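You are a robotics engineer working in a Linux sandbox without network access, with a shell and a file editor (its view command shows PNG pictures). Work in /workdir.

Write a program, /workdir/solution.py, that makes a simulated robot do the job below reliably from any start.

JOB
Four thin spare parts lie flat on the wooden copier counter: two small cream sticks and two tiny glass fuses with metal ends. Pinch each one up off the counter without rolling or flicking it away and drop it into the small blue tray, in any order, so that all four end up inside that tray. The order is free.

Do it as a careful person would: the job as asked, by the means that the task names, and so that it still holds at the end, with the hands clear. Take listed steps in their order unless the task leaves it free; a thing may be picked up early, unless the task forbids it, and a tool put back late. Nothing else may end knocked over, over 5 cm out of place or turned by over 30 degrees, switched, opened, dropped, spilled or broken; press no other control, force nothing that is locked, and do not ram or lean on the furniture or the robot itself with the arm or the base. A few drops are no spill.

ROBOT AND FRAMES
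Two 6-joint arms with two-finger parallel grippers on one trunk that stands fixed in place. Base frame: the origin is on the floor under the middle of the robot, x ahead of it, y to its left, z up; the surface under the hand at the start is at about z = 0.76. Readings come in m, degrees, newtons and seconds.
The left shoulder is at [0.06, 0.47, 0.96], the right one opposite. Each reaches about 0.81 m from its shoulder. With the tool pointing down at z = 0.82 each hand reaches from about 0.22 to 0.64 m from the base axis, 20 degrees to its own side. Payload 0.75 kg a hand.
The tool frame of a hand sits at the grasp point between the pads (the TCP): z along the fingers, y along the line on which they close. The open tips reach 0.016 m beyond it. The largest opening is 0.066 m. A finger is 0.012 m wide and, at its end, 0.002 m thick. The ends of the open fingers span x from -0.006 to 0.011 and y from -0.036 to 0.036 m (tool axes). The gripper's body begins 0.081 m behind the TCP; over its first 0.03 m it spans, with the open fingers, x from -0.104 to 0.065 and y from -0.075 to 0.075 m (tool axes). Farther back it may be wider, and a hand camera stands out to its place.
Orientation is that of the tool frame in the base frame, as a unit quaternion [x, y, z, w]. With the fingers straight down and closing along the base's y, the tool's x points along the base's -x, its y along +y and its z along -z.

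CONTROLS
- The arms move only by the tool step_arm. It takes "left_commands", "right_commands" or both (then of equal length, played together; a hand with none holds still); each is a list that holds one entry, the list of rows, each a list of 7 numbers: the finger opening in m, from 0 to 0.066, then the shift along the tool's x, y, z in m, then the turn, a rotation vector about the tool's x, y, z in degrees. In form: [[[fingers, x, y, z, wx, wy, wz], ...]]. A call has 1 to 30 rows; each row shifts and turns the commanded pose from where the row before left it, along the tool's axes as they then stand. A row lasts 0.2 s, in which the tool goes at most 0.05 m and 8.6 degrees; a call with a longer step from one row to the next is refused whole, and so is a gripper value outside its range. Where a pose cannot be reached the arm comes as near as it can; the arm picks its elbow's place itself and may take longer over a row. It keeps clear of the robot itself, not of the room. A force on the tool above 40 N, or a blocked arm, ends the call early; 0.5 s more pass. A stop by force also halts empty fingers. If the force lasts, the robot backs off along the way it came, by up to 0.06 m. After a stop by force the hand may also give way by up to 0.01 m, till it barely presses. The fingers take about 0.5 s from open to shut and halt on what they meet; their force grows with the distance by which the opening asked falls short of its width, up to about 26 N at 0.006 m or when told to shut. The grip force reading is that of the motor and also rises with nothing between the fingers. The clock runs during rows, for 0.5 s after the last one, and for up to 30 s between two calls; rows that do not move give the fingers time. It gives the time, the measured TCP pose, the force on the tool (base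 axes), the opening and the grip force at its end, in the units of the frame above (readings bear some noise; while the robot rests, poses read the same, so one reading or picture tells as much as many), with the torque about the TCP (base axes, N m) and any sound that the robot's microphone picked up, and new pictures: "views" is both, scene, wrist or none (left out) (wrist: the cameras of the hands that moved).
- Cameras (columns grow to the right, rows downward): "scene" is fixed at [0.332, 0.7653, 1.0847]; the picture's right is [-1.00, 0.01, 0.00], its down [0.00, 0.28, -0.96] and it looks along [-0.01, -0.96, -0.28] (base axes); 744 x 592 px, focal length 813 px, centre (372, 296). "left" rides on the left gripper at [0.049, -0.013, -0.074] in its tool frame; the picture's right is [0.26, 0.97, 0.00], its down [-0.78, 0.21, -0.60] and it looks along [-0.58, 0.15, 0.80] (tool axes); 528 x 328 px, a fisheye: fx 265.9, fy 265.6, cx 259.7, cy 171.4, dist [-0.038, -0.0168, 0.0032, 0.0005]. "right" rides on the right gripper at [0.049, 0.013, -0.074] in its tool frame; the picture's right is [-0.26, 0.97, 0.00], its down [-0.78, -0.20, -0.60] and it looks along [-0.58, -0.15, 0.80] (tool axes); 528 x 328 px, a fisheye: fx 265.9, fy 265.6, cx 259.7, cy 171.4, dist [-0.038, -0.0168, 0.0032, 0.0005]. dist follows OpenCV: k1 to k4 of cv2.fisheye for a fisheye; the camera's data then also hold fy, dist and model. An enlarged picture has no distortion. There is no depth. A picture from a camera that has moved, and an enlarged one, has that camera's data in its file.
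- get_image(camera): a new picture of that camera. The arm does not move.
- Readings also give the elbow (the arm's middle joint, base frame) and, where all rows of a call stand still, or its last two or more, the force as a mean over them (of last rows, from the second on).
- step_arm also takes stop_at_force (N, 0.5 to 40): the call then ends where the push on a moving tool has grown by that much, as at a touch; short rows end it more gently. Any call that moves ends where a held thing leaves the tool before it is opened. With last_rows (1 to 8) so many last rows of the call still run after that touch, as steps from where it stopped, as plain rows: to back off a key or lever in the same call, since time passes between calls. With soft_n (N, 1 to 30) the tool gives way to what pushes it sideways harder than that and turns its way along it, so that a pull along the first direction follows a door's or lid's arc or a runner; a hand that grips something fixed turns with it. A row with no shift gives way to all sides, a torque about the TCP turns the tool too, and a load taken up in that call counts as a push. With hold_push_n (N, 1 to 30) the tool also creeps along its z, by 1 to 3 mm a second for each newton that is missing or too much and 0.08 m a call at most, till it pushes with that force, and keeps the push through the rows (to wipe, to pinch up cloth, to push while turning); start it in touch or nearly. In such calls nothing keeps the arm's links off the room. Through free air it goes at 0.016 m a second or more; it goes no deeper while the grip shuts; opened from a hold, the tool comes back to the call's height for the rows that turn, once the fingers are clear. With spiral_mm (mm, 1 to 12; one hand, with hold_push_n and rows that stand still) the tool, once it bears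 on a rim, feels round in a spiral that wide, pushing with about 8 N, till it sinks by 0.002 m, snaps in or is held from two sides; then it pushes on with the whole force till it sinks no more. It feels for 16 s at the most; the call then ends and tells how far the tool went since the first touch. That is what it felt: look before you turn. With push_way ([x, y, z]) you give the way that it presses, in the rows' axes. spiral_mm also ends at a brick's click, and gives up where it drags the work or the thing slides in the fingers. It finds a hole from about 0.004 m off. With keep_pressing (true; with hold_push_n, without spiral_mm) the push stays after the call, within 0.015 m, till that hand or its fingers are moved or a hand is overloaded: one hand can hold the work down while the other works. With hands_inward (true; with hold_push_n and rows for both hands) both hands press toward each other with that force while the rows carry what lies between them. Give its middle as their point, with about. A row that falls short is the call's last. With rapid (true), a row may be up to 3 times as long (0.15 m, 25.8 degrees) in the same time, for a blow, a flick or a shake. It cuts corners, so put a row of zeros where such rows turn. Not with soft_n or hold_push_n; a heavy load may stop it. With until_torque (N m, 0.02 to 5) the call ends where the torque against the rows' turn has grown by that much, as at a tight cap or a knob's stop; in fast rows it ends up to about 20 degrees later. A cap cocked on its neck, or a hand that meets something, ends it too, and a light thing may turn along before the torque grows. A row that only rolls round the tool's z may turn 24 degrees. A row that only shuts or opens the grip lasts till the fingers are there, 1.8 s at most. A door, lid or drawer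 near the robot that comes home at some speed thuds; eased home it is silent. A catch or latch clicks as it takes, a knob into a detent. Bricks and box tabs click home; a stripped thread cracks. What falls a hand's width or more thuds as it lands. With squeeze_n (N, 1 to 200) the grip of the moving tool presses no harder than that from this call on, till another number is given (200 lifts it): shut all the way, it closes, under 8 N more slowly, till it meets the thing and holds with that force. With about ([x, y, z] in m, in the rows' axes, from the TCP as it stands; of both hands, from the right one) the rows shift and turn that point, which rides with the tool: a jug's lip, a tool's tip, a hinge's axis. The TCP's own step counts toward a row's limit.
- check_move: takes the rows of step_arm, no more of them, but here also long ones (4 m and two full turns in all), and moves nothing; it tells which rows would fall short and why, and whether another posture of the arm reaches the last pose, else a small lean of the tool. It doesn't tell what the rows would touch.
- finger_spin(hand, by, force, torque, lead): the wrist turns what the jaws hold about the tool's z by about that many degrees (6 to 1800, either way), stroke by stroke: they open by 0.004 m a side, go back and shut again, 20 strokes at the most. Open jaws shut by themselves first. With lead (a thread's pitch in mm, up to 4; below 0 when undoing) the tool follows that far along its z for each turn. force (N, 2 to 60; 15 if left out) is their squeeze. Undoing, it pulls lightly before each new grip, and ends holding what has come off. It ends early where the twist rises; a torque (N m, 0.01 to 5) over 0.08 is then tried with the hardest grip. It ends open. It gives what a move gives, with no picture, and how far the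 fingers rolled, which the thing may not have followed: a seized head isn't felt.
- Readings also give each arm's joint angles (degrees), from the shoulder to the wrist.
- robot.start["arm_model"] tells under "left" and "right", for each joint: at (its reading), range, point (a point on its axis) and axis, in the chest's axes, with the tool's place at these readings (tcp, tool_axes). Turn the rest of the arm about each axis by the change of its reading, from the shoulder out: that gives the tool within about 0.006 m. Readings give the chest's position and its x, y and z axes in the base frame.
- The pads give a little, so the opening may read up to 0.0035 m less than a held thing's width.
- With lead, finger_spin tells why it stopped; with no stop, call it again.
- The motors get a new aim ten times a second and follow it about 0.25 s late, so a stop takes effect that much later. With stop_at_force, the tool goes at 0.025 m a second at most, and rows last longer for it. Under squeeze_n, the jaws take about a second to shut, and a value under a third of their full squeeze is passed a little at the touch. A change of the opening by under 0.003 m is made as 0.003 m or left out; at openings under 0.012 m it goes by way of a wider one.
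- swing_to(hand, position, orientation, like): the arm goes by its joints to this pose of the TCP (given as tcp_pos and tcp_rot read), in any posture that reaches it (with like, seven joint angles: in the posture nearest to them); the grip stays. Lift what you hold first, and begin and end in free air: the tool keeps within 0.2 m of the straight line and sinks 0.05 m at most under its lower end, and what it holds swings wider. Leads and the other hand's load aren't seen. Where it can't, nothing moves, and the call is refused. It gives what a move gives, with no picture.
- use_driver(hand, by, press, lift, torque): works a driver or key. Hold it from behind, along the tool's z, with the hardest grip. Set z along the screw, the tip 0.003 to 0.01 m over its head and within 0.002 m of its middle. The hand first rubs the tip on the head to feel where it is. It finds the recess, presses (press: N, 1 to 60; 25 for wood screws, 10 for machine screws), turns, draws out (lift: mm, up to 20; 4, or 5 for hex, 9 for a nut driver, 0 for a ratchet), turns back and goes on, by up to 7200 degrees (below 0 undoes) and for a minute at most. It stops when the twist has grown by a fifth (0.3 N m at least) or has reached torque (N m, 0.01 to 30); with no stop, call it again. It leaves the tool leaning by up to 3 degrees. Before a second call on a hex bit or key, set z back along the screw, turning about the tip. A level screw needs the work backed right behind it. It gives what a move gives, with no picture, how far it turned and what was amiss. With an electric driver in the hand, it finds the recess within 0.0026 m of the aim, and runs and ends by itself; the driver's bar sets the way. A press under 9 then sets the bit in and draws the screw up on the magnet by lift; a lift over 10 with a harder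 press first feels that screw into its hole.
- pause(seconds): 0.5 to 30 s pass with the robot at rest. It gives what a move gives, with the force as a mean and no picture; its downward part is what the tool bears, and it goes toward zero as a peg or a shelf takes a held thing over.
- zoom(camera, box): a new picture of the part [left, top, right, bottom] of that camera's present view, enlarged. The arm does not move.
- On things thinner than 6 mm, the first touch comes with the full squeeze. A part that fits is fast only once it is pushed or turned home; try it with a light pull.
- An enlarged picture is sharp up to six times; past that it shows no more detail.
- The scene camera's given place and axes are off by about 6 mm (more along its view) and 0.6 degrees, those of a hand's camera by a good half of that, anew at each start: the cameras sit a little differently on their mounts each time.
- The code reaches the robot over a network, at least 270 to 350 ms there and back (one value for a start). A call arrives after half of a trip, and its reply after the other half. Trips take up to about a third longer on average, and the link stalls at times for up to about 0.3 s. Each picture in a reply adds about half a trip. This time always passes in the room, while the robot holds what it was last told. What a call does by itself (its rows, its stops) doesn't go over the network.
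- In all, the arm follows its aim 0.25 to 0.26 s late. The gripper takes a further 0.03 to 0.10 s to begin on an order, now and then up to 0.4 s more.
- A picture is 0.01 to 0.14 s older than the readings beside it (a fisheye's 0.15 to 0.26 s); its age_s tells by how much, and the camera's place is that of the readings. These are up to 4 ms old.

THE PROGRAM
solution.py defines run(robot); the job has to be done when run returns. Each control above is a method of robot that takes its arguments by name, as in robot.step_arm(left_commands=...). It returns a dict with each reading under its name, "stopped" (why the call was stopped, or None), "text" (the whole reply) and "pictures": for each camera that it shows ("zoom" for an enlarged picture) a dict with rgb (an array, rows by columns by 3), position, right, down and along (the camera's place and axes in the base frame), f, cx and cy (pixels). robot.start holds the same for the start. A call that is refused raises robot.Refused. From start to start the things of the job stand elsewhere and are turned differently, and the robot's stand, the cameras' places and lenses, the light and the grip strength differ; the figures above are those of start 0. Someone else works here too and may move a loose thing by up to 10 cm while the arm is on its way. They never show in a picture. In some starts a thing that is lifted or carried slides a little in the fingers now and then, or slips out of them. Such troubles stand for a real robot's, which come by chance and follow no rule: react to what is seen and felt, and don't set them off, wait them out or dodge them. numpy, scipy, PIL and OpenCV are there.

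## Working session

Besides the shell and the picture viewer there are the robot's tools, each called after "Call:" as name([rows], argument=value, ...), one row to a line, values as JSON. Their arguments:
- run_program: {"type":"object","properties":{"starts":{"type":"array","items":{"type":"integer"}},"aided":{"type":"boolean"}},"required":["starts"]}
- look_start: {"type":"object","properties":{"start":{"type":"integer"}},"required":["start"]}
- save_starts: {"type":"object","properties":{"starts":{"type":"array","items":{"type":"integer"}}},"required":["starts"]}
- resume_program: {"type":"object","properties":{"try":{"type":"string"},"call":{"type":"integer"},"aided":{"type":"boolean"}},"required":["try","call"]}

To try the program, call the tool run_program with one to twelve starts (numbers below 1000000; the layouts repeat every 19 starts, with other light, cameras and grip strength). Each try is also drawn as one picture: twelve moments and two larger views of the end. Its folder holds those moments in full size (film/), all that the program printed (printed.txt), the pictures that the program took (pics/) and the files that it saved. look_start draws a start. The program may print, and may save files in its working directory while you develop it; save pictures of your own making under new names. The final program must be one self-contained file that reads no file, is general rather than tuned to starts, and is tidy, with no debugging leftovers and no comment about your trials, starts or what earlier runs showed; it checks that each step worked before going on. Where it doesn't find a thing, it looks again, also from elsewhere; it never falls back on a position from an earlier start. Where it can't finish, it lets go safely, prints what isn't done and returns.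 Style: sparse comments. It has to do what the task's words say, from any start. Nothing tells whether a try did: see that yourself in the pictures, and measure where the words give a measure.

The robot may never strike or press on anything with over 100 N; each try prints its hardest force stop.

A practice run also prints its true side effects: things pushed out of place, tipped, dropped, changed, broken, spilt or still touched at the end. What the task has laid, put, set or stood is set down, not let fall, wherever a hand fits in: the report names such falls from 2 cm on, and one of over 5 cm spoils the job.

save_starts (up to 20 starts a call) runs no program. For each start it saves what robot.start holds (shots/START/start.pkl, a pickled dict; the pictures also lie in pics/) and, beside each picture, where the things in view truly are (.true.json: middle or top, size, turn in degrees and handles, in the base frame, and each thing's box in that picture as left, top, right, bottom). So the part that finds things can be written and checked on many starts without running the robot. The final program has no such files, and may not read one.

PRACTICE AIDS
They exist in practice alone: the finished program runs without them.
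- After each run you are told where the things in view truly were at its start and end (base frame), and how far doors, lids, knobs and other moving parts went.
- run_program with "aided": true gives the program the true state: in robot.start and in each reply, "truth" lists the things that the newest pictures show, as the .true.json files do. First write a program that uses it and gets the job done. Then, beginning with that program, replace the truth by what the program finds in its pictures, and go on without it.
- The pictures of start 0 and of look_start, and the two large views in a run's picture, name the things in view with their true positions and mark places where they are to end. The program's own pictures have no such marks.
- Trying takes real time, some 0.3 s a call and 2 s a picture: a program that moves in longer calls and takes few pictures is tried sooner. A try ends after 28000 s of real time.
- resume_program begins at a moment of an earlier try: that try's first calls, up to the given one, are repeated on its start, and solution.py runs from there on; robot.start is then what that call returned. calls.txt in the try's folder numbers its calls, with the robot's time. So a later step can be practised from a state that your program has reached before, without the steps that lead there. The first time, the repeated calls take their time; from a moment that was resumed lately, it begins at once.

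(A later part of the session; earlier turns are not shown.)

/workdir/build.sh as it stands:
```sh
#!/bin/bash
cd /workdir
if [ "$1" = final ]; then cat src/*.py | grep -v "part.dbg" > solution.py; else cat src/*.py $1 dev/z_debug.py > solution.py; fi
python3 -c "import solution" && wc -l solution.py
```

```bash
cd /workdir; cat src/e_job.py; cat dev/z_debug.py; cat dev/summ.py
```

```text
class Job:
    def __init__(self, robot):
        self.robot = robot
        self.arms = [Arm(robot, "left"), Arm(robot, "right")]
        self.busy = None
        self.loose, self.inside, self.history = [], [], []
        self.lifted = self.released = 0

    def attempt(self, step, arm, *args):
        """Run a step; after a setback, let go and rise."""
        for _ in range(4):
            try:
                return step(arm, *args)
            except (Setback, self.robot.Refused) as setback:
                print(f"Setback: {setback}")
                step, args = self.let_go, ()

    def let_go(self, arm):
        if arm.opening == 0:
            arm.follow([], max(arm.width, 0.006) + 0.008, rest=3)
        arm.lift(TRAVEL)

    def park(self, arm):
        arm.travel(above([0.33, 0.33 * arm.sign], 0.22), DOWN, OPEN)

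    def use(self, arm):
        if self.busy not in (arm, None):
            self.attempt(self.park, self.busy)
            if arm.tray and self.busy.tray and arm.tray.shift(self.busy.tray) > 0.025:
                arm.tray = self.busy.tray
        self.busy = arm

    def scene_tray(self):
        return find_tray(View(self.robot.get_image(camera="scene")["pictures"]["scene"]))

    def gauge(self, arm, scene=None):
        """Look at the tray from above: where it is, what lies in it and how the hand really stands."""
        guess = arm.tray = arm.tray or scene
        sightings = []
        for turn in (0, 0.9, -0.9, 0):
            spot = guess.xy if guess else AREA.mean(0) + [0, 0.15 * turn]
            arm.overlook(spot, 0.15, arm.bearing(spot) + turn)
            arm.find_lens()
            view = arm.look(spot, 0.1)
            rough = match_tray(view, guess)
            found = rough and gauge_by_tray(view, arm.reading[0] + UP * arm.rise, rough)
            if not found:
                guess = rough or self.scene_tray()
                arm.tray = guess or arm.tray
                continue
            tilt, rise, tray = found
            error = wrap(scene.yaw - tray.yaw, np.pi) if scene else 0
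            error, pivot = error * (abs(error) < 0.14), arm.reading[0][:2]
            arm.correct(swing(error) * tilt, rise)
            guess = arm.tray = Tray(pivot + turn2(error) @ (tray.xy - pivot), tray.yaw + error)
            view = arm.view(view.picture)
            sightings.append(tray_contents(view, arm.tray))
            self.inside = max(sightings, key=len)
            if len(self.inside) < self.lifted:
                self.note(arm, filter(arm.tray.bears, find_parts(view, arm.tray.xy, (0.1, 0.1), level=TRAY_RIM)))
            if len(self.inside) >= self.released or len(sightings) == 3:
                return
        if not sightings:
            raise Setback("the tray can't be made out")

    def note(self, arm, parts):
        for part in sorted(parts, key=lambda p: p.misfit):
            twins = [p for p in self.loose if np.linalg.norm(part.xy - p.xy) < 0.015]
            if arm.tray.distance(part.xy) > -part.level and all(part.misfit < p.misfit for p in twins):
                self.loose = [p for p in self.loose if p not in twins] + [part]

    def survey(self, arm, x, y, height, yaw):
        tip = above([x, y * arm.sign], height)
        arm.travel(tip, arm.eased(tip, swing(yaw * arm.sign) * DOWN), OPEN)
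        centre, half = np.array([min(x + 0.13, 0.58), y * arm.sign]), np.array([0.22, 0.17])
        self.note(arm, find_parts(arm.look(centre, half), centre, half))

    def look_around(self, arm, spot):
        for turn in (0, 0.9):
            arm.overlook(spot, 0.2, arm.bearing(spot) + turn * arm.sign)
            self.note(arm, find_parts(arm.look(spot, 0.12), spot, (0.13, 0.13)))

    def sight(self, arm, part, half, slack, kind=None):
        """Measure the part anew, within a slack across the line of sight; also gives the view and the other parts."""
        view = arm.look(part.xy, half)
        parts = find_parts(view, part.xy, (half, half), kind, part.level)
        parts = [p for p in parts if arm.tray.distance(p.xy) > -p.level]
        aligned = [p for p in parts if not kind or abs(wrap(p.yaw - part.yaw, np.pi)) < 0.2]
        ray = above(part.xy, part.level) - view.position

        def stray(p):
            return np.linalg.norm(np.cross(np.r_[p.xy - part.xy, 0], ray)) / np.linalg.norm(ray) / slack

        found = min((p for p in aligned if stray(p) < 1), key=lambda p: stray(p) + p.misfit, default=None)
        if not found:
            raise Setback("the part isn't where it was seen")
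        return found, view, [p for p in parts if p is not found]

    def approach(self, arm, part):
        """Plan the pinch from above and hover over the part with the fingers set for it."""
        earlier = self.tries(part, arm)
        self.history.append(Try(arm, part.xy))
        arm.overlook(part.xy, TRAVEL, arm.bearing(part.xy) + (0, 0.9, -0.9)[len(earlier) % 3])
        part, view, others = self.sight(arm, part, 0.07, 0.04)
        arm.tray = find_tray(view, arm.tray) or arm.tray
        clutter = Clutter(view, part.xy, others + [part], arm.tray)
        pinch = plan_pinch(arm, part, others, clutter, [t.yaw for t in earlier])
        if not pinch:
            raise Setback("there is no room to pinch the part")
        self.history[-1].yaw = pinch.yaw
        arm.travel(*pinch.pose(part, 0.045), pinch.opening)
        return self.sight(arm, part, 0.045, 0.018, part.kind)[0], pinch, clutter

    def touch_down(self, arm, pinch, part, step=0.0025):
        """Sink in small steps till the fingertips stay behind on the counter, then ease the push."""
        level = pinch.pose(part)[0][2]
        heights = [arm.hand()[0][2] - level]
        while heights[-1] > -0.014 and len(heights) < 25:
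            arm.sink(*pinch.pose(part, max(heights[-1] - step, 0)), step)
            heights.append(arm.hand()[0][2] - level)
            steps = 2 if heights[-1] < 0.0015 else 4
            if len(heights) > steps and np.ptp(heights[-1 - steps:]) < 0.0012:
                if heights[-1] > 0.01:
                    raise Setback("a fingertip met something above the counter")
                arm.ease_off((steps - 1) * step)
                return heights[-1]
        raise Setback("the fingertips didn't meet the counter")

    def line_up(self, arm, pinch, part):
        """Bring the fingertips down on the counter on either side of the part."""
        for _ in range(3):
            arm.move(*pinch.pose(part, 0.018), pace=0.012)
            part = self.sight(arm, part, 0.032, 0.008, part.kind)[0]
            tip, rotation = pinch.pose(part, 0.009)
            arm.sink(tip, rotation, max(arm.hand()[0][2] - tip[2], 0))
            height = self.touch_down(arm, pinch, part)
            with suppress(Setback):  # glare or the hand's own shadow may hide the part here
                part = self.sight(arm, part, 0.032, 0.008, part.kind)[0]
            tip, rotation = arm.hand()
            lens = tip + rotation.apply(arm.lens)
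            part.xy = part.xy + (lens[:2] - part.xy) * height / (lens[2] - COUNTER)
            arm.rise -= height
            tip = tip - UP * height
            miss = np.abs(rotation.inv().apply(tip - pinch.pose(part)[0]))[:2]
            if (miss < ((0.003, 0.007) if pinch.width > 0.02 else (0.006, 0.0035))).all():
                return part
            arm.lift(0.03)
        raise Setback("the fingers can't be lined up")

    def check_hold(self, arm, pinch):
        if not pinch.holds(arm.width):
            raise Setback("the part isn't held")

    def grip(self, arm, pinch):
        """Shut gently; where the fingertips drag on the counter, ease the push and squeeze harder."""
        for squeeze in SQUEEZES:
            arm.follow([], 0, rest=8, squeeze_n=squeeze)
            if arm.width < pinch.width + 0.001:
                break
            arm.ease_off(0.003)
        self.check_hold(arm, pinch)

    def put(self, arm, pinch, held, clutter):
        opening = pinch.width + 0.008
        for _ in range(5):
            tip, rotation = plan_release(arm, held, opening, self.inside)
            over = above(tip[:2], CARRY + max(0, tip[2] - COUNTER - 0.015))
            if clutter.blocks(arm.hand()[0], over):
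                arm.travel(over, rotation)
            else:
                arm.move(over, rotation, pace=0.02)
            self.check_hold(arm, pinch)
            expected, seen = arm.tray, find_tray(arm.look(arm.tray.xy, 0.1), arm.tray)
            arm.tray = seen or self.scene_tray() or expected
            if seen and seen.shift(expected) < 0.008:
                break
        else:
            raise Setback("the tray isn't under the hand")
        tip[:2] += seen.xy - expected.xy
        arm.move(above(tip[:2], 0.028), rotation, pace=0.012)
        arm.move(tip, rotation, pace=0.008)
        self.check_hold(arm, pinch)
        arm.follow([], opening, rest=3)
        self.released += 1

    def carry(self, arm, part):
        part, pinch, clutter = self.approach(arm, part)
        rise = arm.rise
        try:
            part = self.line_up(arm, pinch, part)
            held = (arm.hand()[1].inv() * swing(pinch.skew)).apply(part.points() - arm.hand()[0])
            self.grip(arm, pinch)
            arm.lift(CARRY)
        finally:
            arm.rise = rise
        self.lifted += 1
        self.check_hold(arm, pinch)
        try:
            self.put(arm, pinch, held, clutter)
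        except Setback:
            if arm.opening == 0 and pinch.holds(arm.width):
                arm.travel(*pinch.pose(part, 0.004))
            raise
        arm.lift(TRAVEL)

    def fetch(self, part):
        def cost(arm):
            pinch = plan_pinch(arm, part, ())
            return ((pinch.cost if pinch else 100) + 10 * np.linalg.norm(part.xy - arm.shoulder[:2])
                    + 3 * len(self.tries(part, arm)))

        arm = min((arm for arm in self.arms if arm.tray), key=cost)
        self.use(arm)
        self.loose = [p for p in self.loose if np.linalg.norm(p.xy - part.xy) > 0.015]
        count, lifted = len(self.inside), self.lifted
        self.attempt(self.carry, arm, part)
        spot = part.xy
        if self.lifted > lifted:
            spot = arm.hand()[0][:2]
            self.attempt(self.gauge, arm)
        if len(self.inside) <= count and (self.lifted > lifted or part.misfit < 0.75):
            self.attempt(self.look_around, arm, spot)

    def tries(self, part, arm=None):
        return [t for t in self.history if arm in (t.arm, None) and np.linalg.norm(part.xy - t.xy) < 0.02]

    def doubt(self, part):
        return part.misfit + 0.12 * len(self.tries(part))

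    def done(self):
        return min(self.lifted, len(self.inside)) >= PARTS

    def search(self, stations, scene):
        for arm in sorted(self.arms, key=lambda arm: arm is not self.busy):
            self.use(arm)
            self.attempt(self.gauge, arm, scene)
            if self.done():
                return
            for station in stations if arm.tray else ():
                self.attempt(self.survey, arm, *station)

    def run(self):
        for arm in self.arms:
            self.attempt(self.park, arm)
        scene = self.scene_tray()
        for stations, limit in ROUNDS:
            self.search(stations, scene)
            for _ in range(2 * PARTS - len(self.inside)):
                if not self.done() and self.loose and min(map(self.doubt, self.loose)) < limit:
                    self.fetch(min(self.loose, key=self.doubt))
            if self.done():
                break
            scene = None
        self.attempt(self.park, self.busy)
        missing = PARTS - min(self.lifted, len(self.inside))
        print(f"Not done: {missing} of the parts not seen in the tray." if missing > 0 else "All parts are in the tray.")


def run(robot):
    Job(robot).run()


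# ---------------- development hooks ----------------
import pickle as _pk, traceback as _tb, functools as _ft
np.set_printoptions(precision=1, suppress=True, linewidth=220)
_LOG = open("log.txt", "w"); _VIEWS = []; _ST = {"truth": {}, "n": 0, "t": 0, "reply": None}
def _log(*a): print(f"[{_ST['n']:3d} t{_ST['t']:.0f}]", *a, file=_LOG, flush=True)
def _fmt(x):
    if isinstance(x, Part): return f"{x.kind}{x.xy*1000} y{np.degrees(x.yaw):.0f} m{x.misfit:.2f} {np.array2string(np.array(getattr(x,'dbg',[0])),precision=2)}"
    if isinstance(x, Tray): return f"tray{x.xy*1000} y{np.degrees(x.yaw):.1f}"
    if isinstance(x, Pinch):
        e = np.degrees((swing(-x.skew) * x.tilt * DOWN.inv()).as_euler("YXZ"))
        return f"pinch yaw{np.degrees(x.yaw):.0f} lean{-e[0]:.0f} roll{e[1]:.0f} skew{x.skew} off{x.offset*1000} w{x.width*1000:.0f} open{x.opening*1000:.0f} cost{x.cost:.1f}"
    if isinstance(x, Arm): return x.side
    if isinstance(x, (View, Clutter, Job)): return "."
    if isinstance(x, Rot): return f"R{np.degrees((x * DOWN.inv()).as_euler('ZYX'))}"
    if isinstance(x, np.ndarray): return str(x * 1000) if x.size < 7 else "arr"
    if isinstance(x, (list, tuple)): return "(" + ", ".join(map(_fmt, x)) + ")"
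    if isinstance(x, float): return f"{x:.4f}"
    return str(x)
def _trace(f, name, pre=False):
    @_ft.wraps(f)
    def g(*a, **k):
        if pre: _log(">>", name, _fmt(a))
        try: r = f(*a, **k)
        except Setback as e:
            _log("!!", name, e); raise
        if not pre or r is not None: _log("  ", name, "->", _fmt(r))
        return r
    return g
for _n in ("find_parts", "find_tray", "plan_pinch", "plan_release", "tray_contents"): globals()[_n] = _trace(globals()[_n], _n)
for _n, _f in list(vars(Job).items()):
    if callable(_f) and _n not in ("__init__", "use", "check_hold", "run", "sight", "scene_tray", "note", "doubt", "done", "tries", "attempt", "search"): setattr(Job, _n, _trace(_f, _n, True))
Clutter.blocks = _trace(Clutter.blocks, 'blocks')
_move = Arm.move
def _m(self, tip, rotation, *a, **k):
    _move(self, tip, rotation, *a, **k); r = _ST["reply"]
    _log("      move", self.side[0], (tip - UP * COUNTER) * 1000, _fmt(rotation), "miss", (self.hand()[0] - tip) * 1000, f"D{self.reach(tip, rotation):.3f}", "F", np.array(r[self.side + "_force"]), f"w{self.width*1000:.1f} g{r[self.side+'_gripper_force']}")
Arm.move = _m
_correct = Arm.correct
def _c(self, turn, rise):
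    _correct(self, turn, rise); _log("   correct", self.side, np.degrees(self.twist.as_rotvec()), f"rise{self.rise*1000:.1f}", "lens", self.lens * 1000)
Arm.correct = _c
_zoom = Arm.zoom
def _z(self, points):
    v = _zoom(self, points); import inspect
    tag = "/".join(f.function for f in inspect.stack()[1:9] if f.function not in ("g", "look", "run", "_run", "<module>", "_run_code", "_run_module_code"))
    pic = dict(v.picture); pic["rgb"] = cv2.imencode(".jpg", pic["rgb"], [cv2.IMWRITE_JPEG_QUALITY, 97, cv2.IMWRITE_JPEG_SAMPLING_FACTOR, cv2.IMWRITE_JPEG_SAMPLING_FACTOR_444])[1]
    _VIEWS.append(dict(n=_ST["n"], tag=tag, side=self.side, va=(pic, v.position, v.axes, v.fingers), tip=self.hand()[0], centre=points.mean(0), tray=self.tray and (self.tray.xy, self.tray.yaw), truth=_ST["reply"].get("truth")))
    _log("      zoom", len(_VIEWS) - 1, tag)
    return v
Arm.zoom = _z
class _Robot:
    def __init__(s, r): s.r, s.start, s.Refused = r, r.start, r.Refused
    def __getattr__(s, name):
        def call(**k):
            o = getattr(s.r, name)(**k); _ST["n"] += 1; _ST["t"] = o.get("t", _ST["t"]); _ST["reply"] = o
            if o.get("stopped"): _log("STOPPED", o["text"][:700])
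            if name == "step_arm" and all(not any(row[1:]) for key in k if key.endswith("commands") for row in k[key][0]):
                sd = [key for key in k if key.endswith("commands")][0][:-9]
                _log("      grip", k[sd + "_commands"][0][0][0], "->", o[sd + "_grip_width"], o[sd + "_gripper_force"], o[sd + "_tcp_pos"], o[sd + "_force"])
            if "heard" in o.get("text", "") or "sound" in o.get("text", ""): _log("SOUND", [l for l in o["text"].split("\n") if "sound" in l or "heard" in l])
            return o
        return call
_run = run
def run(robot):
    try: _run(_Robot(robot))
    except Exception:
        _log(_tb.format_exc()); print(_tb.format_exc()[-600:])
    _log("END"); _pk.dump(_VIEWS, open("views.pkl", "wb"))
import sys,re,glob
for d in sys.argv[1:]:
  for f in sorted(glob.glob(f'/workdir/runs/{d}*/log.txt')):
    print('==',f.split('/')[-2]); L=[l.rstrip() for l in open(f)]; out='';z='';inpick=False;steps=0
    for i,l in enumerate(L):
        b=re.sub(r'\s+',' ',l[l.find(']')+1:]).strip().replace('[ ','[')
        if b.startswith('zoom'): z=b.split()[1]
        if b.startswith('>> approach'):
            print(out) if out else 0; m=re.search(r'(left|right), (\w+\[.*?\]) y(\S+) m(\S+)',b); out=f' {l[1:4]} {m[1][0]} {m[2]} m{m[4]}'; inpick=True
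        elif b.startswith('plan_pinch') and inpick: out+=' |'+b[19:]; inpick=False
        elif b.startswith('>> fetch'): inpick=False
        elif b.startswith('>> touch_down'): steps=0
        elif b.startswith('move'): steps+=1; mv=b
        elif b.startswith('touch_down ->'): out+=f' |touch {float(b.split()[-1])*1000:.1f} n{steps} miss'+re.search(r'miss (\[.*?\])',mv)[1]+' Fz'+re.search(r'F \[.* (\S+?) ?\]',mv)[1]
        elif b.startswith('grip 0.0 '): out+=' |w'+b.split()[3]
        elif b.startswith('!!') and b.split()[1] in ('carry','gauge','survey','park','let_go','look_around'): out+=f' |{b} z{z}'
        elif b.startswith('tray_contents'): out+=f' |in{b.count("[")//2} z{z}'
        elif b.startswith('>> survey') and out[-2:]!='|S': out+=' |S'
        elif b=='blocks -> True': out+=' |HIGH'
        elif b.startswith(('SOUND','Trace')): out+=' |'+b[:100]
    print(out)
```

```bash
cd /workdir; ./build.sh
```

```text
1144 solution.py
```

Call:
run_program(starts=[38,39,40,41,43,45,46,47])

```text
start 38: the simulator could not run this start; take another

start 39: the program ran to its end; ended at 249 s after 136 calls; force stops 0; side effects: none; picture: runs/014_start39/film.png
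truly, at the start (base frame, m): bridge saddle middle [0.563, 0.122, 0.762], turned 132.0 degrees; label dish top [0.435, -0.029, 0.764], turned 123.0 degrees; bridge saddle middle [0.459, -0.15, 0.762], turned -150.0 degrees; glass fuse middle [0.551, 0.248, 0.763], turned 14.0 degrees; glass fuse middle [0.453, -0.29, 0.763], turned -68.0 degrees; label dish middle [0.435, -0.029, 0.77], turned 123.0 degrees; rubber stamp middle [0.53, -0.32, 0.799], turned -90.0 degrees
truly, at the end (base frame, m): bridge saddle middle [0.411, -0.015, 0.766], turned 133.0 degrees; label dish top [0.435, -0.029, 0.764], turned 123.0 degrees; bridge saddle middle [0.441, -0.036, 0.766], turned -147.0 degrees; glass fuse middle [0.461, -0.054, 0.767], turned -44.0 degrees; glass fuse middle [0.445, -0.006, 0.767], turned 19.0 degrees; card in a pouch middle [0.45, 0.35, 0.761], turned -87.0 degrees; index card middle [0.43, -0.43, 0.761], turned -90.0 degrees; rubber stamp middle [0.53, -0.32, 0.799], turned -90.0 degrees; card in a pouch middle [0.45, 0.52, 0.761], turned -90.0 degrees; pouch press power switch middle [0.575, 0.5, 0.787], turned to -0.0 degrees (shut 0.0, open 46.0); label dish middle [0.435, -0.029, 0.77], turned 123.0 degrees; copier copy button middle [0.427, 0.73, 1.004], slid to -0.0 (shut 0.0, open 0.003); pouch press lid middle [0.706, 0.44, 0.855], turned to -0.0 degrees (shut 0.0, open 85.0); pouch press middle [0.709, 0.44, 0.81], turned -90.0 degrees
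truly, parts that move: pouch press power switch turns from 0 (shut) to 46 (open) degrees: -0 at the start, -0 to -0 on the way, -0 at the end; copier copy button slides from 0 (shut) to 3 (open) mm: -0 at the start, -0 to -0 on the way, -0 at the end; pouch press lid turns from 0 (shut) to 85 (open) degrees: -0 at the start, -0 to -0 on the way, -0 at the end; comb punch lever turns from 0 (shut) to 60 (open) degrees: -0 at the start, -0 to -0 on the way, -0 at the end
All parts are in the tray.

start 40: the program ran to its end; ended at 266 s after 150 calls; force stops 0; side effects: none; picture: runs/014_start40/film.png
truly, at the start (base frame, m): bridge saddle middle [0.358, 0.043, 0.762], turned 130.0 degrees; label dish top [0.393, -0.083, 0.764], turned -85.0 degrees; bridge saddle middle [0.481, -0.118, 0.762], turned 83.0 degrees; glass fuse middle [0.542, 0.101, 0.763], turned -101.0 degrees; glass fuse middle [0.49, -0.248, 0.763], turned -34.0 degrees; card in a pouch middle [0.45, 0.3, 0.761], turned -87.0 degrees; label dish middle [0.393, -0.083, 0.77], turned -85.0 degrees; rubber stamp middle [0.53, -0.37, 0.799], turned -90.0 degrees; card in a pouch middle [0.45, 0.47, 0.761], turned -90.0 degrees
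truly, at the end (base frame, m): bridge saddle middle [0.408, -0.09, 0.766], turned 130.0 degrees; label dish top [0.391, -0.08, 0.764], turned -86.0 degrees; bridge saddle middle [0.39, -0.078, 0.766], turned 127.0 degrees; glass fuse middle [0.384, -0.113, 0.767], turned -103.0 degrees; glass fuse middle [0.377, -0.068, 0.767], turned -34.0 degrees; card in a pouch middle [0.45, 0.3, 0.761], turned -87.0 degrees; rubber stamp middle [0.53, -0.37, 0.799], turned -90.0 degrees; index card middle [0.43, -0.48, 0.761], turned -90.0 degrees; card in a pouch middle [0.45, 0.47, 0.761], turned -90.0 degrees; pouch press power switch middle [0.575, 0.45, 0.787], turned to -0.0 degrees (shut 0.0, open 46.0); label dish middle [0.391, -0.08, 0.77], turned -86.0 degrees; copier copy button middle [0.427, 0.68, 1.004], slid to -0.0 (shut 0.0, open 0.003); pouch press lid middle [0.706, 0.39, 0.855], turned to -0.0 degrees (shut 0.0, open 85.0); pouch press middle [0.709, 0.39, 0.81], turned -90.0 degrees
truly, parts that move: pouch press power switch turns from 0 (shut) to 46 (open) degrees: -0 at the start, -0 to -0 on the way, -0 at the end; copier copy button slides from 0 (shut) to 3 (open) mm: -0 at the start, -0 to -0 on the way, -0 at the end; pouch press lid turns from 0 (shut) to 85 (open) degrees: -0 at the start, -0 to -0 on the way, -0 at the end; comb punch lever turns from 0 (shut) to 60 (open) degrees: -0 at the start, -0 to -0 on the way, -0 at the end
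Setback: the part isn't where it was seen
All parts are in the tray.

start 41: the program ran to its end; ended at 273 s after 146 calls; force stops 0; side effects: none; picture: runs/014_start41/film.png
truly, at the start (base frame, m): bridge saddle middle [0.401, 0.302, 0.762], turned 160.0 degrees; label dish top [0.408, 0.088, 0.764], turned -119.0 degrees; bridge saddle middle [0.492, -0.131, 0.762], turned -137.0 degrees; glass fuse middle [0.451, 0.276, 0.763], turned -16.0 degrees; glass fuse middle [0.452, -0.049, 0.763], turned 128.0 degrees; label dish middle [0.408, 0.088, 0.77], turned -119.0 degrees; rubber stamp middle [0.48, -0.27, 0.799], turned -90.0 degrees; index card middle [0.38, -0.38, 0.761], turned -90.0 degrees; card in a pouch middle [0.4, 0.4, 0.761], turned -87.0 degrees; comb punch lever middle [0.729, 0.12, 1.026], turned to -0.0 degrees (shut 0.0, open 60.0)
truly, at the end (base frame, m): bridge saddle middle [0.422, 0.109, 0.766], turned 60.0 degrees; label dish top [0.408, 0.088, 0.764], turned -119.0 degrees; bridge saddle middle [0.387, 0.078, 0.766], turned -176.0 degrees; glass fuse middle [0.418, 0.082, 0.767], turned -119.0 degrees; glass fuse middle [0.407, 0.061, 0.767], turned 141.0 degrees; index card middle [0.38, -0.38, 0.761], turned -90.0 degrees; card in a pouch middle [0.4, 0.4, 0.761], turned -87.0 degrees; rubber stamp middle [0.48, -0.27, 0.799], turned -90.0 degrees; card in a pouch middle [0.4, 0.57, 0.761], turned -90.0 degrees; label dish middle [0.408, 0.088, 0.77], turned -119.0 degrees; pouch press lid middle [0.656, 0.49, 0.855], turned to -0.0 degrees (shut 0.0, open 85.0); pouch press middle [0.659, 0.49, 0.81], turned -90.0 degrees; pupil tray middle [0.7, -0.31, 0.78], turned -90.0 degrees; comb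 punch lever middle [0.729, 0.12, 1.026], turned to -0.0 degrees (shut 0.0, open 60.0)
truly, parts that move: comb punch lever turns from 0 (shut) to 60 (open) degrees: -0 at the start, -0 to -0 on the way, -0 at the end; pouch press lid turns from 0 (shut) to 85 (open) degrees: -0 at the start, -0 to -0 on the way, -0 at the end; pouch press power switch turns from 0 (shut) to 46 (open) degrees: -0 at the start, -0 to -0 on the way, -0 at the end
Setback: the part isn't where it was seen
All parts are in the tray.

start 43: the program ran to its end; ended at 224 s after 136 calls; force stops 0; side effects: none; picture: runs/014_start43/film.png
truly, at the start (base frame, m): bridge saddle middle [0.335, 0.248, 0.762], turned 140.0 degrees; label dish top [0.363, -0.015, 0.764], turned -172.0 degrees; bridge saddle middle [0.31, -0.206, 0.762], turned -33.0 degrees; glass fuse middle [0.471, 0.181, 0.763], turned 97.0 degrees; glass fuse middle [0.382, -0.175, 0.763], turned -71.0 degrees; label dish middle [0.363, -0.015, 0.77], turned -172.0 degrees; rubber stamp middle [0.48, -0.32, 0.799], turned -90.0 degrees; card in a pouch middle [0.4, 0.35, 0.761], turned -87.0 degrees; index card middle [0.38, -0.43, 0.761], turned -90.0 degrees; comb punch lever middle [0.729, 0.07, 1.026], turned to -0.0 degrees (shut 0.0, open 60.0)
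truly, at the end (base frame, m): bridge saddle middle [0.362, -0.004, 0.766], turned 139.0 degrees; label dish top [0.363, -0.015, 0.764], turned -172.0 degrees; bridge saddle middle [0.33, -0.03, 0.766], turned -18.0 degrees; glass fuse middle [0.385, -0.013, 0.767], turned 97.0 degrees; glass fuse middle [0.377, -0.024, 0.767], turned 93.0 degrees; card in a pouch middle [0.4, 0.35, 0.761], turned -87.0 degrees; rubber stamp middle [0.48, -0.32, 0.799], turned -90.0 degrees; index card middle [0.38, -0.43, 0.761], turned -90.0 degrees; card in a pouch middle [0.4, 0.52, 0.761], turned -90.0 degrees; pouch press power switch middle [0.525, 0.5, 0.787], turned to -0.0 degrees (shut 0.0, open 46.0); pouch press lid middle [0.656, 0.44, 0.855], turned to -0.0 degrees (shut 0.0, open 85.0); label dish middle [0.363, -0.015, 0.77], turned -172.0 degrees; copier copy button middle [0.377, 0.73, 1.004], slid to -0.0 (shut 0.0, open 0.003); pouch press middle [0.659, 0.44, 0.81], turned -90.0 degrees; pupil tray middle [0.7, -0.36, 0.78], turned -90.0 degrees
truly, parts that move: comb punch lever turns from 0 (shut) to 60 (open) degrees: -0 at the start, -0 to -0 on the way, -0 at the end; pouch press power switch turns from 0 (shut) to 46 (open) degrees: -0 at the start, -0 to -0 on the way, -0 at the end; pouch press lid turns from 0 (shut) to 85 (open) degrees: -0 at the start, -0 to -0 on the way, -0 at the end; copier copy button slides from 0 (shut) to 3 (open) mm: -0 at the start, -0 to -0 on the way, -0 at the end
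All parts are in the tray.

start 45: the program ran to its end; ended at 293 s after 161 calls; force stops 0; side effects: none; picture: runs/014_start45/film.png
truly, at the start (base frame, m): bridge saddle middle [0.328, 0.149, 0.762], turned 108.0 degrees; label dish top [0.379, 0.021, 0.764], turned -103.0 degrees; bridge saddle middle [0.483, -0.175, 0.762], turned 35.0 degrees; glass fuse middle [0.475, 0.221, 0.763], turned -101.0 degrees; glass fuse middle [0.419, -0.267, 0.763], turned -15.0 degrees; label dish middle [0.379, 0.021, 0.77], turned -103.0 degrees; card in a pouch middle [0.4, 0.35, 0.761], turned -87.0 degrees; rubber stamp middle [0.48, -0.32, 0.799], turned -90.0 degrees; comb punch lever middle [0.729, 0.07, 1.026], turned to -0.0 degrees (shut 0.0, open 60.0)
truly, at the end (base frame, m): bridge saddle middle [0.368, 0.025, 0.766], turned 82.0 degrees; label dish top [0.379, 0.021, 0.764], turned -103.0 degrees; bridge saddle middle [0.38, 0.063, 0.766], turned 82.0 degrees; glass fuse middle [0.395, 0.042, 0.767], turned -98.0 degrees; glass fuse middle [0.386, -0.004, 0.767], turned -18.0 degrees; card in a pouch middle [0.4, 0.35, 0.761], turned -87.0 degrees; rubber stamp middle [0.48, -0.32, 0.799], turned -90.0 degrees; index card middle [0.38, -0.43, 0.761], turned -90.0 degrees; card in a pouch middle [0.4, 0.52, 0.761], turned -90.0 degrees; pouch press lid middle [0.656, 0.44, 0.855], turned to -0.0 degrees (shut 0.0, open 85.0); label dish middle [0.379, 0.021, 0.77], turned -103.0 degrees; pouch press middle [0.659, 0.44, 0.81], turned -90.0 degrees; copier copy button middle [0.377, 0.73, 1.004], slid to -0.0 (shut 0.0, open 0.003); pupil tray middle [0.7, -0.36, 0.78], turned -90.0 degrees
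truly, parts that move: comb punch lever turns from 0 (shut) to 60 (open) degrees: -0 at the start, -0 to -0 on the way, -0 at the end; pouch press lid turns from 0 (shut) to 85 (open) degrees: -0 at the start, -0 to -0 on the way, -0 at the end; copier copy button slides from 0 (shut) to 3 (open) mm: -0 at the start, -0 to -0 on the way, -0 at the end
Setback: the part isn't where it was seen
Setback: the part isn't where it was seen
All parts are in the tray.

start 46: the program ran to its end; ended at 234 s after 135 calls; force stops 0; side effects: none; picture: runs/014_start46/film.png
truly, at the start (base frame, m): bridge saddle middle [0.479, 0.143, 0.762], turned 73.0 degrees; label dish top [0.4, -0.085, 0.764], turned 61.0 degrees; bridge saddle middle [0.53, -0.178, 0.762], turned -65.0 degrees; glass fuse middle [0.351, 0.166, 0.763], turned -143.0 degrees; glass fuse middle [0.486, -0.215, 0.763], turned -53.0 degrees; label dish middle [0.4, -0.085, 0.77], turned 61.0 degrees; card in a pouch middle [0.4, 0.3, 0.761], turned -87.0 degrees; rubber stamp middle [0.48, -0.37, 0.799], turned -90.0 degrees; comb punch lever middle [0.729, 0.02, 1.026], turned to -0.0 degrees (shut 0.0, open 60.0); index card middle [0.38, -0.48, 0.761], turned -90.0 degrees; card in a pouch middle [0.4, 0.47, 0.761], turned -90.0 degrees
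truly, at the end (base frame, m): bridge saddle middle [0.403, -0.06, 0.766], turned 75.0 degrees; label dish top [0.4, -0.085, 0.764], turned 61.0 degrees; bridge saddle middle [0.387, -0.078, 0.766], turned -80.0 degrees; glass fuse middle [0.428, -0.085, 0.767], turned 150.0 degrees; glass fuse middle [0.391, -0.104, 0.767], turned -55.0 degrees; card in a pouch middle [0.4, 0.3, 0.761], turned -87.0 degrees; rubber stamp middle [0.48, -0.37, 0.799], turned -90.0 degrees; card in a pouch middle [0.4, 0.47, 0.761], turned -90.0 degrees; index card middle [0.38, -0.48, 0.761], turned -90.0 degrees; label dish middle [0.4, -0.085, 0.77], turned 61.0 degrees; copier copy button middle [0.377, 0.68, 1.004], slid to -0.0 (shut 0.0, open 0.003); pouch press lid middle [0.656, 0.39, 0.855], turned to -0.0 degrees (shut 0.0, open 85.0); pouch press middle [0.659, 0.39, 0.81], turned -90.0 degrees; pupil tray middle [0.7, -0.41, 0.78], turned -90.0 degrees
truly, parts that move: comb punch lever turns from 0 (shut) to 60 (open) degrees: -0 at the start, -0 to -0 on the way, -0 at the end; pouch press power switch turns from 0 (shut) to 46 (open) degrees: -0 at the start, -0 to -0 on the way, -0 at the end; copier copy button slides from 0 (shut) to 3 (open) mm: -0 at the start, -0 to -0 on the way, -0 at the end; pouch press lid turns from 0 (shut) to 85 (open) degrees: -0 at the start, -0 to -0 on the way, -0 at the end
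All parts are in the tray.

start 47: the program ran to its end; ended at 238 s after 135 calls; force stops 0; side effects: none; picture: runs/014_start47/film.png
truly, at the start (base frame, m): bridge saddle middle [0.479, 0.119, 0.762], turned -167.0 degrees; label dish top [0.523, -0.022, 0.764], turned -130.0 degrees; bridge saddle middle [0.491, -0.146, 0.762], turned -77.0 degrees; glass fuse middle [0.574, 0.198, 0.763], turned 20.0 degrees; glass fuse middle [0.523, -0.267, 0.763], turned -162.0 degrees; label dish middle [0.523, -0.022, 0.77], turned -130.0 degrees; card in a pouch middle [0.5, 0.35, 0.761], turned -87.0 degrees; rubber stamp middle [0.58, -0.32, 0.799], turned -90.0 degrees; index card middle [0.48, -0.43, 0.761], turned -90.0 degrees
truly, at the end (base frame, m): bridge saddle middle [0.515, -0.013, 0.766], turned -138.0 degrees; label dish top [0.523, -0.022, 0.764], turned -130.0 degrees; bridge saddle middle [0.517, -0.049, 0.766], turned -60.0 degrees; glass fuse middle [0.531, 0.006, 0.767], turned 48.0 degrees; glass fuse middle [0.501, -0.031, 0.767], turned -71.0 degrees; card in a pouch middle [0.5, 0.35, 0.761], turned -87.0 degrees; index card middle [0.48, -0.43, 0.761], turned -90.0 degrees; rubber stamp middle [0.58, -0.32, 0.799], turned -90.0 degrees; card in a pouch middle [0.5, 0.52, 0.761], turned -90.0 degrees; copier copy button middle [0.477, 0.73, 1.004], slid to -0.0 (shut 0.0, open 0.003); label dish middle [0.523, -0.022, 0.77], turned -130.0 degrees
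truly, parts that move: copier copy button slides from 0 (shut) to 3 (open) mm: -0 at the start, -0 to -0 on the way, -0 at the end; comb punch lever turns from 0 (shut) to 60 (open) degrees: -0 at the start, -0 to -0 on the way, -0 at the end; pouch press power switch turns from 0 (shut) to 46 (open) degrees: -0 at the start, -0 to -0 on the way, -0 at the end; pouch press lid turns from 0 (shut) to 85 (open) degrees: -0 at the start, -0 to -0 on the way, -0 at the end
All parts are in the tray.
```

```bash
cd /workdir; python3 dev/summ.py 014
```

```text
== 014_start39
 |in0 z1 |S |in0 z5 |S
  19 l stick[569.5 122.4] m0.36 | yaw221 lean-15 roll6 skew0 off[-3. 0. 2.5] w8 open22 cost6.3 |touch 0.9 n6 miss[0.2 -1. 2.3] Fz10.2 |w0.0073 |in1 z13
  48 r stick[463.4 -150.5] m0.41 | yaw119 lean-0 roll0 skew0 off[0. 0. 0.] w8 open22 cost0.4 |touch -0.2 n6 miss[0.1 0.6 2.5] Fz11.2 |w0.0069 |in2 z19
  76 r fuse[458.3 -291.5] m0.49 | yaw20 lean15 roll0 skew0 off[3. 0. 1.3] w6 open20 cost0.6 |touch -1.7 n6 miss[0.8 0.7 2.7] Fz20. |w0.0056 |in3 z25
 106 l fuse[560.6 250.5] m0.52 | yaw-77 lean5 roll-6 skew0 off[-4.3 0. 1.4] w6 open20 cost1.9 |touch -1.0 n6 miss[0.5 0.1 2.5] Fz13.8 |w0.0059 |in4 z31
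== 014_start40
 |in0 z1 |S |in0 z5 |S
  19 l stick[349.5 27.8] m0.34 | yaw40 lean-20 roll0 skew0 off[9. 0. 1.7] w8 open22 cost3.3 |!! carry the part isn't where it was seen z9
  30 r stick[439.8 15.1] m0.30 | yaw37 lean25 roll0 skew0 off[3. 0. 2.1] w8 open22 cost1.5 |touch -2.8 n7 miss[2.1 1.3 2.6] Fz10. |w0.0068 |in1 z17
  59 r fuse[488.4 -246.3] m0.35 | yaw54 lean-15 roll-6 skew0 off[5. 0. 2.3] w6 open20 cost3.3 |touch -0.1 n5 miss[0.8 1.2 2.6] Fz7.9 |w0.0061 |in2 z23
  87 r stick[477.7 -118. ] m0.38 | yaw-7 lean-0 roll0 skew0 off[4. 0. 0.] w8 open22 cost0.2 |touch -1.3 n5 miss[-0.4 0.6 2.3] Fz9.6 |w0.0068 |HIGH |w0.0068 |in3 z29
 119 l fuse[530.9 84.7] m0.41 | yaw-11 lean15 roll0 skew0 off[3. 0. 1.3] w6 open20 cost0.6 |touch -3.3 n8 miss[1.2 -0.4 2.3] Fz13.7 |w0.0057 |in4 z35
== 014_start41
 |in0 z1 |S |in0 z5 |S
  19 l stick[405. 301.3] m0.36 | yaw250 lean-15 roll0 skew0 off[1. 0. 1.3] w8 open22 cost1.9 |!! carry the part isn't where it was seen z9
  29 l stick[324.6 295.2] m0.32 | yaw69 lean-10 roll0 skew-0.4 off[-1.9 0.8 0.9] w8 open28 cost7.4 |touch -0.4 n6 miss[-0.1 0.1 2.4] Fz34. |w0.0072 |in1 z17
  57 l fuse[456.5 276.2] m0.33 | yaw76 lean5 roll0 skew0 off[1. 0. 0.4] w6 open20 cost0.7 |touch -1.1 n6 miss[-0. -0.4 2.4] Fz14.6 |w0.0055 |in2 z23
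  86 r stick[492.2 -129. ] m0.37 | yaw133 lean-0 roll0 skew0 off[0. 0. 0.] w8 open22 cost0.6 |touch 1.7 n7 miss[1.2 -0.1 2.5] Fz14.6 |w0.007 |in3 z29
 115 r fuse[453.3 -47.1] m0.38 | yaw38 lean10 roll0 skew0 off[2. 0. 0.9] w6 open20 cost0.3 |touch 0.5 n5 miss[0.5 0.6 2.3] Fz4.2 |w0.0061 |in3 z35 |in4 z36
== 014_start43
 |in0 z1 |S |in0 z5 |S
  19 l stick[337.8 241.3] m0.33 | yaw49 lean-10 roll0 skew0 off[-14. -0. 0.9] w8 open22 cost3.7 |touch -4.2 n7 miss[-0.7 0. 2.4] Fz20.9 |w0.0074 |in1 z13
  48 l fuse[468.8 170.2] m0.35 | yaw7 lean-0 roll0 skew0 off[0. 0. 0.] w6 open20 cost0.1 |touch -3.6 n7 miss[-0.5 -0.6 2.4] Fz11.7 |w0.0055 |in2 z19
  79 r stick[308.7 -203.5] m0.40 | yaw58 lean-20 roll3 skew0 off[9. 0. 2.3] w8 open22 cost5.4 |touch -1.5 n6 miss[-0. -0.3 2.3] Fz18.2 |w0.007 |in3 z25
 107 r fuse[380.8 -169.2] m0.41 | yaw20 lean-0 roll0 skew0 off[0. 0. 0.] w6 open20 cost0.0 |touch -0.9 n5 miss[-0.1 -0.5 2.5] Fz13.1 |w0.0057 |in4 z31
== 014_start45
 |in0 z1 |S |in0 z5 |S
  19 l stick[332.3 157.3] m0.29 | yaw199 lean10 roll0 skew0 off[2. 0. 0.9] w8 open22 cost1.3 |!! carry the part isn't where it was seen z10
  32 l fuse[477.6 225.7] m0.33 | yaw-11 lean-0 roll0 skew0 off[0. 0. 0.] w6 open20 cost0.1 |touch 0.1 n5 miss[-0.4 0.4 2.4] Fz11.7 |w0.0057 |in1 z18
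  59 l stick[330.5 156.6] m0.26 | yaw19 lean-15 roll0 skew0 off[-3. 0. 1.3] w8 open22 cost1.7 |touch 3.9 n6 miss[1.3 0.1 2.5] Fz21. |w0.0073 |in2 z24
  89 r stick[476.8 -167.3] m0.39 | yaw125 lean-0 roll0 skew0 off[0. 0. 0.] w8 open22 cost0.5 |!! carry the part isn't where it was seen z27
 102 r fuse[417. -260.4] m0.41 | yaw72 lean-5 roll-6 skew0 off[-1. 0. 1.4] w6 open20 cost0.8 |touch -1.9 n6 miss[0.2 -0.1 2.5] Fz15.1 |w0.0055 |in3 z36
 131 r stick[484.5 -255.4] m0.42 | yaw-58 lean15 roll0 skew0 off[-5. 0. 1.3] w8 open22 cost1.7 |touch -3.2 n6 miss[-0.3 -0. 2.2] Fz14.3 |w0.0071 |in4 z43
== 014_start46
 |in0 z1 |S |in0 z5 |S
  18 r fuse[489.2 -223.7] m0.33 | yaw36 lean5 roll0 skew0 off[-1.7 0. 0.4] w6 open20 cost0.2 |touch -0.3 n4 miss[0.5 0.1 2.6] Fz12.7 |w0.0057 |in1 z13
  45 l stick[485.8 135.5] m0.33 | yaw-18 lean-0 roll0 skew0 off[4. 0. 0.] w8 open22 cost0.2 |touch 0.8 n5 miss[-0.4 -0.8 2.4] Fz16.6 |w0.007 |HIGH |w0.007 |in2 z20
  77 r stick[531.9 -187.3] m0.35 | yaw25 lean5 roll0 skew0 off[1. 0. 0.4] w8 open22 cost0.6 |touch -1.2 n5 miss[0.1 2. 2.5] Fz8.8 |w0.007 |in3 z26
 106 l fuse[356.6 158.4] m0.41 | yaw-53 lean-5 roll0 skew0 off[-1. 0. 0.4] w6 open20 cost1.6 |touch 0.1 n5 miss[-0.6 0.3 2.5] Fz17.3 |w0.0054 |in4 z32
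== 014_start47
 |in0 z1 |S |in0 z5 |S
  19 l stick[477.2 115.3] m0.35 | yaw-77 lean5 roll0 skew0 off[1. 0. 0.4] w8 open22 cost0.2 |touch -1.5 n6 miss[-0.1 0.4 2.4] Fz12.8 |w0.0074 |in1 z13
  48 r stick[486. -139.7] m0.38 | yaw13 lean-0 roll0 skew0 off[4. 0. 0.] w8 open22 cost0.1 |touch -2.0 n6 miss[0.5 -0.2 2.4] Fz11.9 |w0.007 |in2 z19
  76 r fuse[518.3 -260. ] m0.42 | yaw-72 lean10 roll0 skew0 off[2. 0. 0.9] w6 open20 cost1.1 |touch -2.2 n6 miss[-0.3 -0.2 2.5] Fz15.8 |w0.0058 |in3 z25
 105 l fuse[575.7 193.1] m0.50 | yaw-71 lean15 roll0 skew0 off[3. 0. 1.3] w6 open20 cost0.8 |touch -2.6 n7 miss[0.4 0.4 2.6] Fz8.5 |w0.0054 |in4 z31
```

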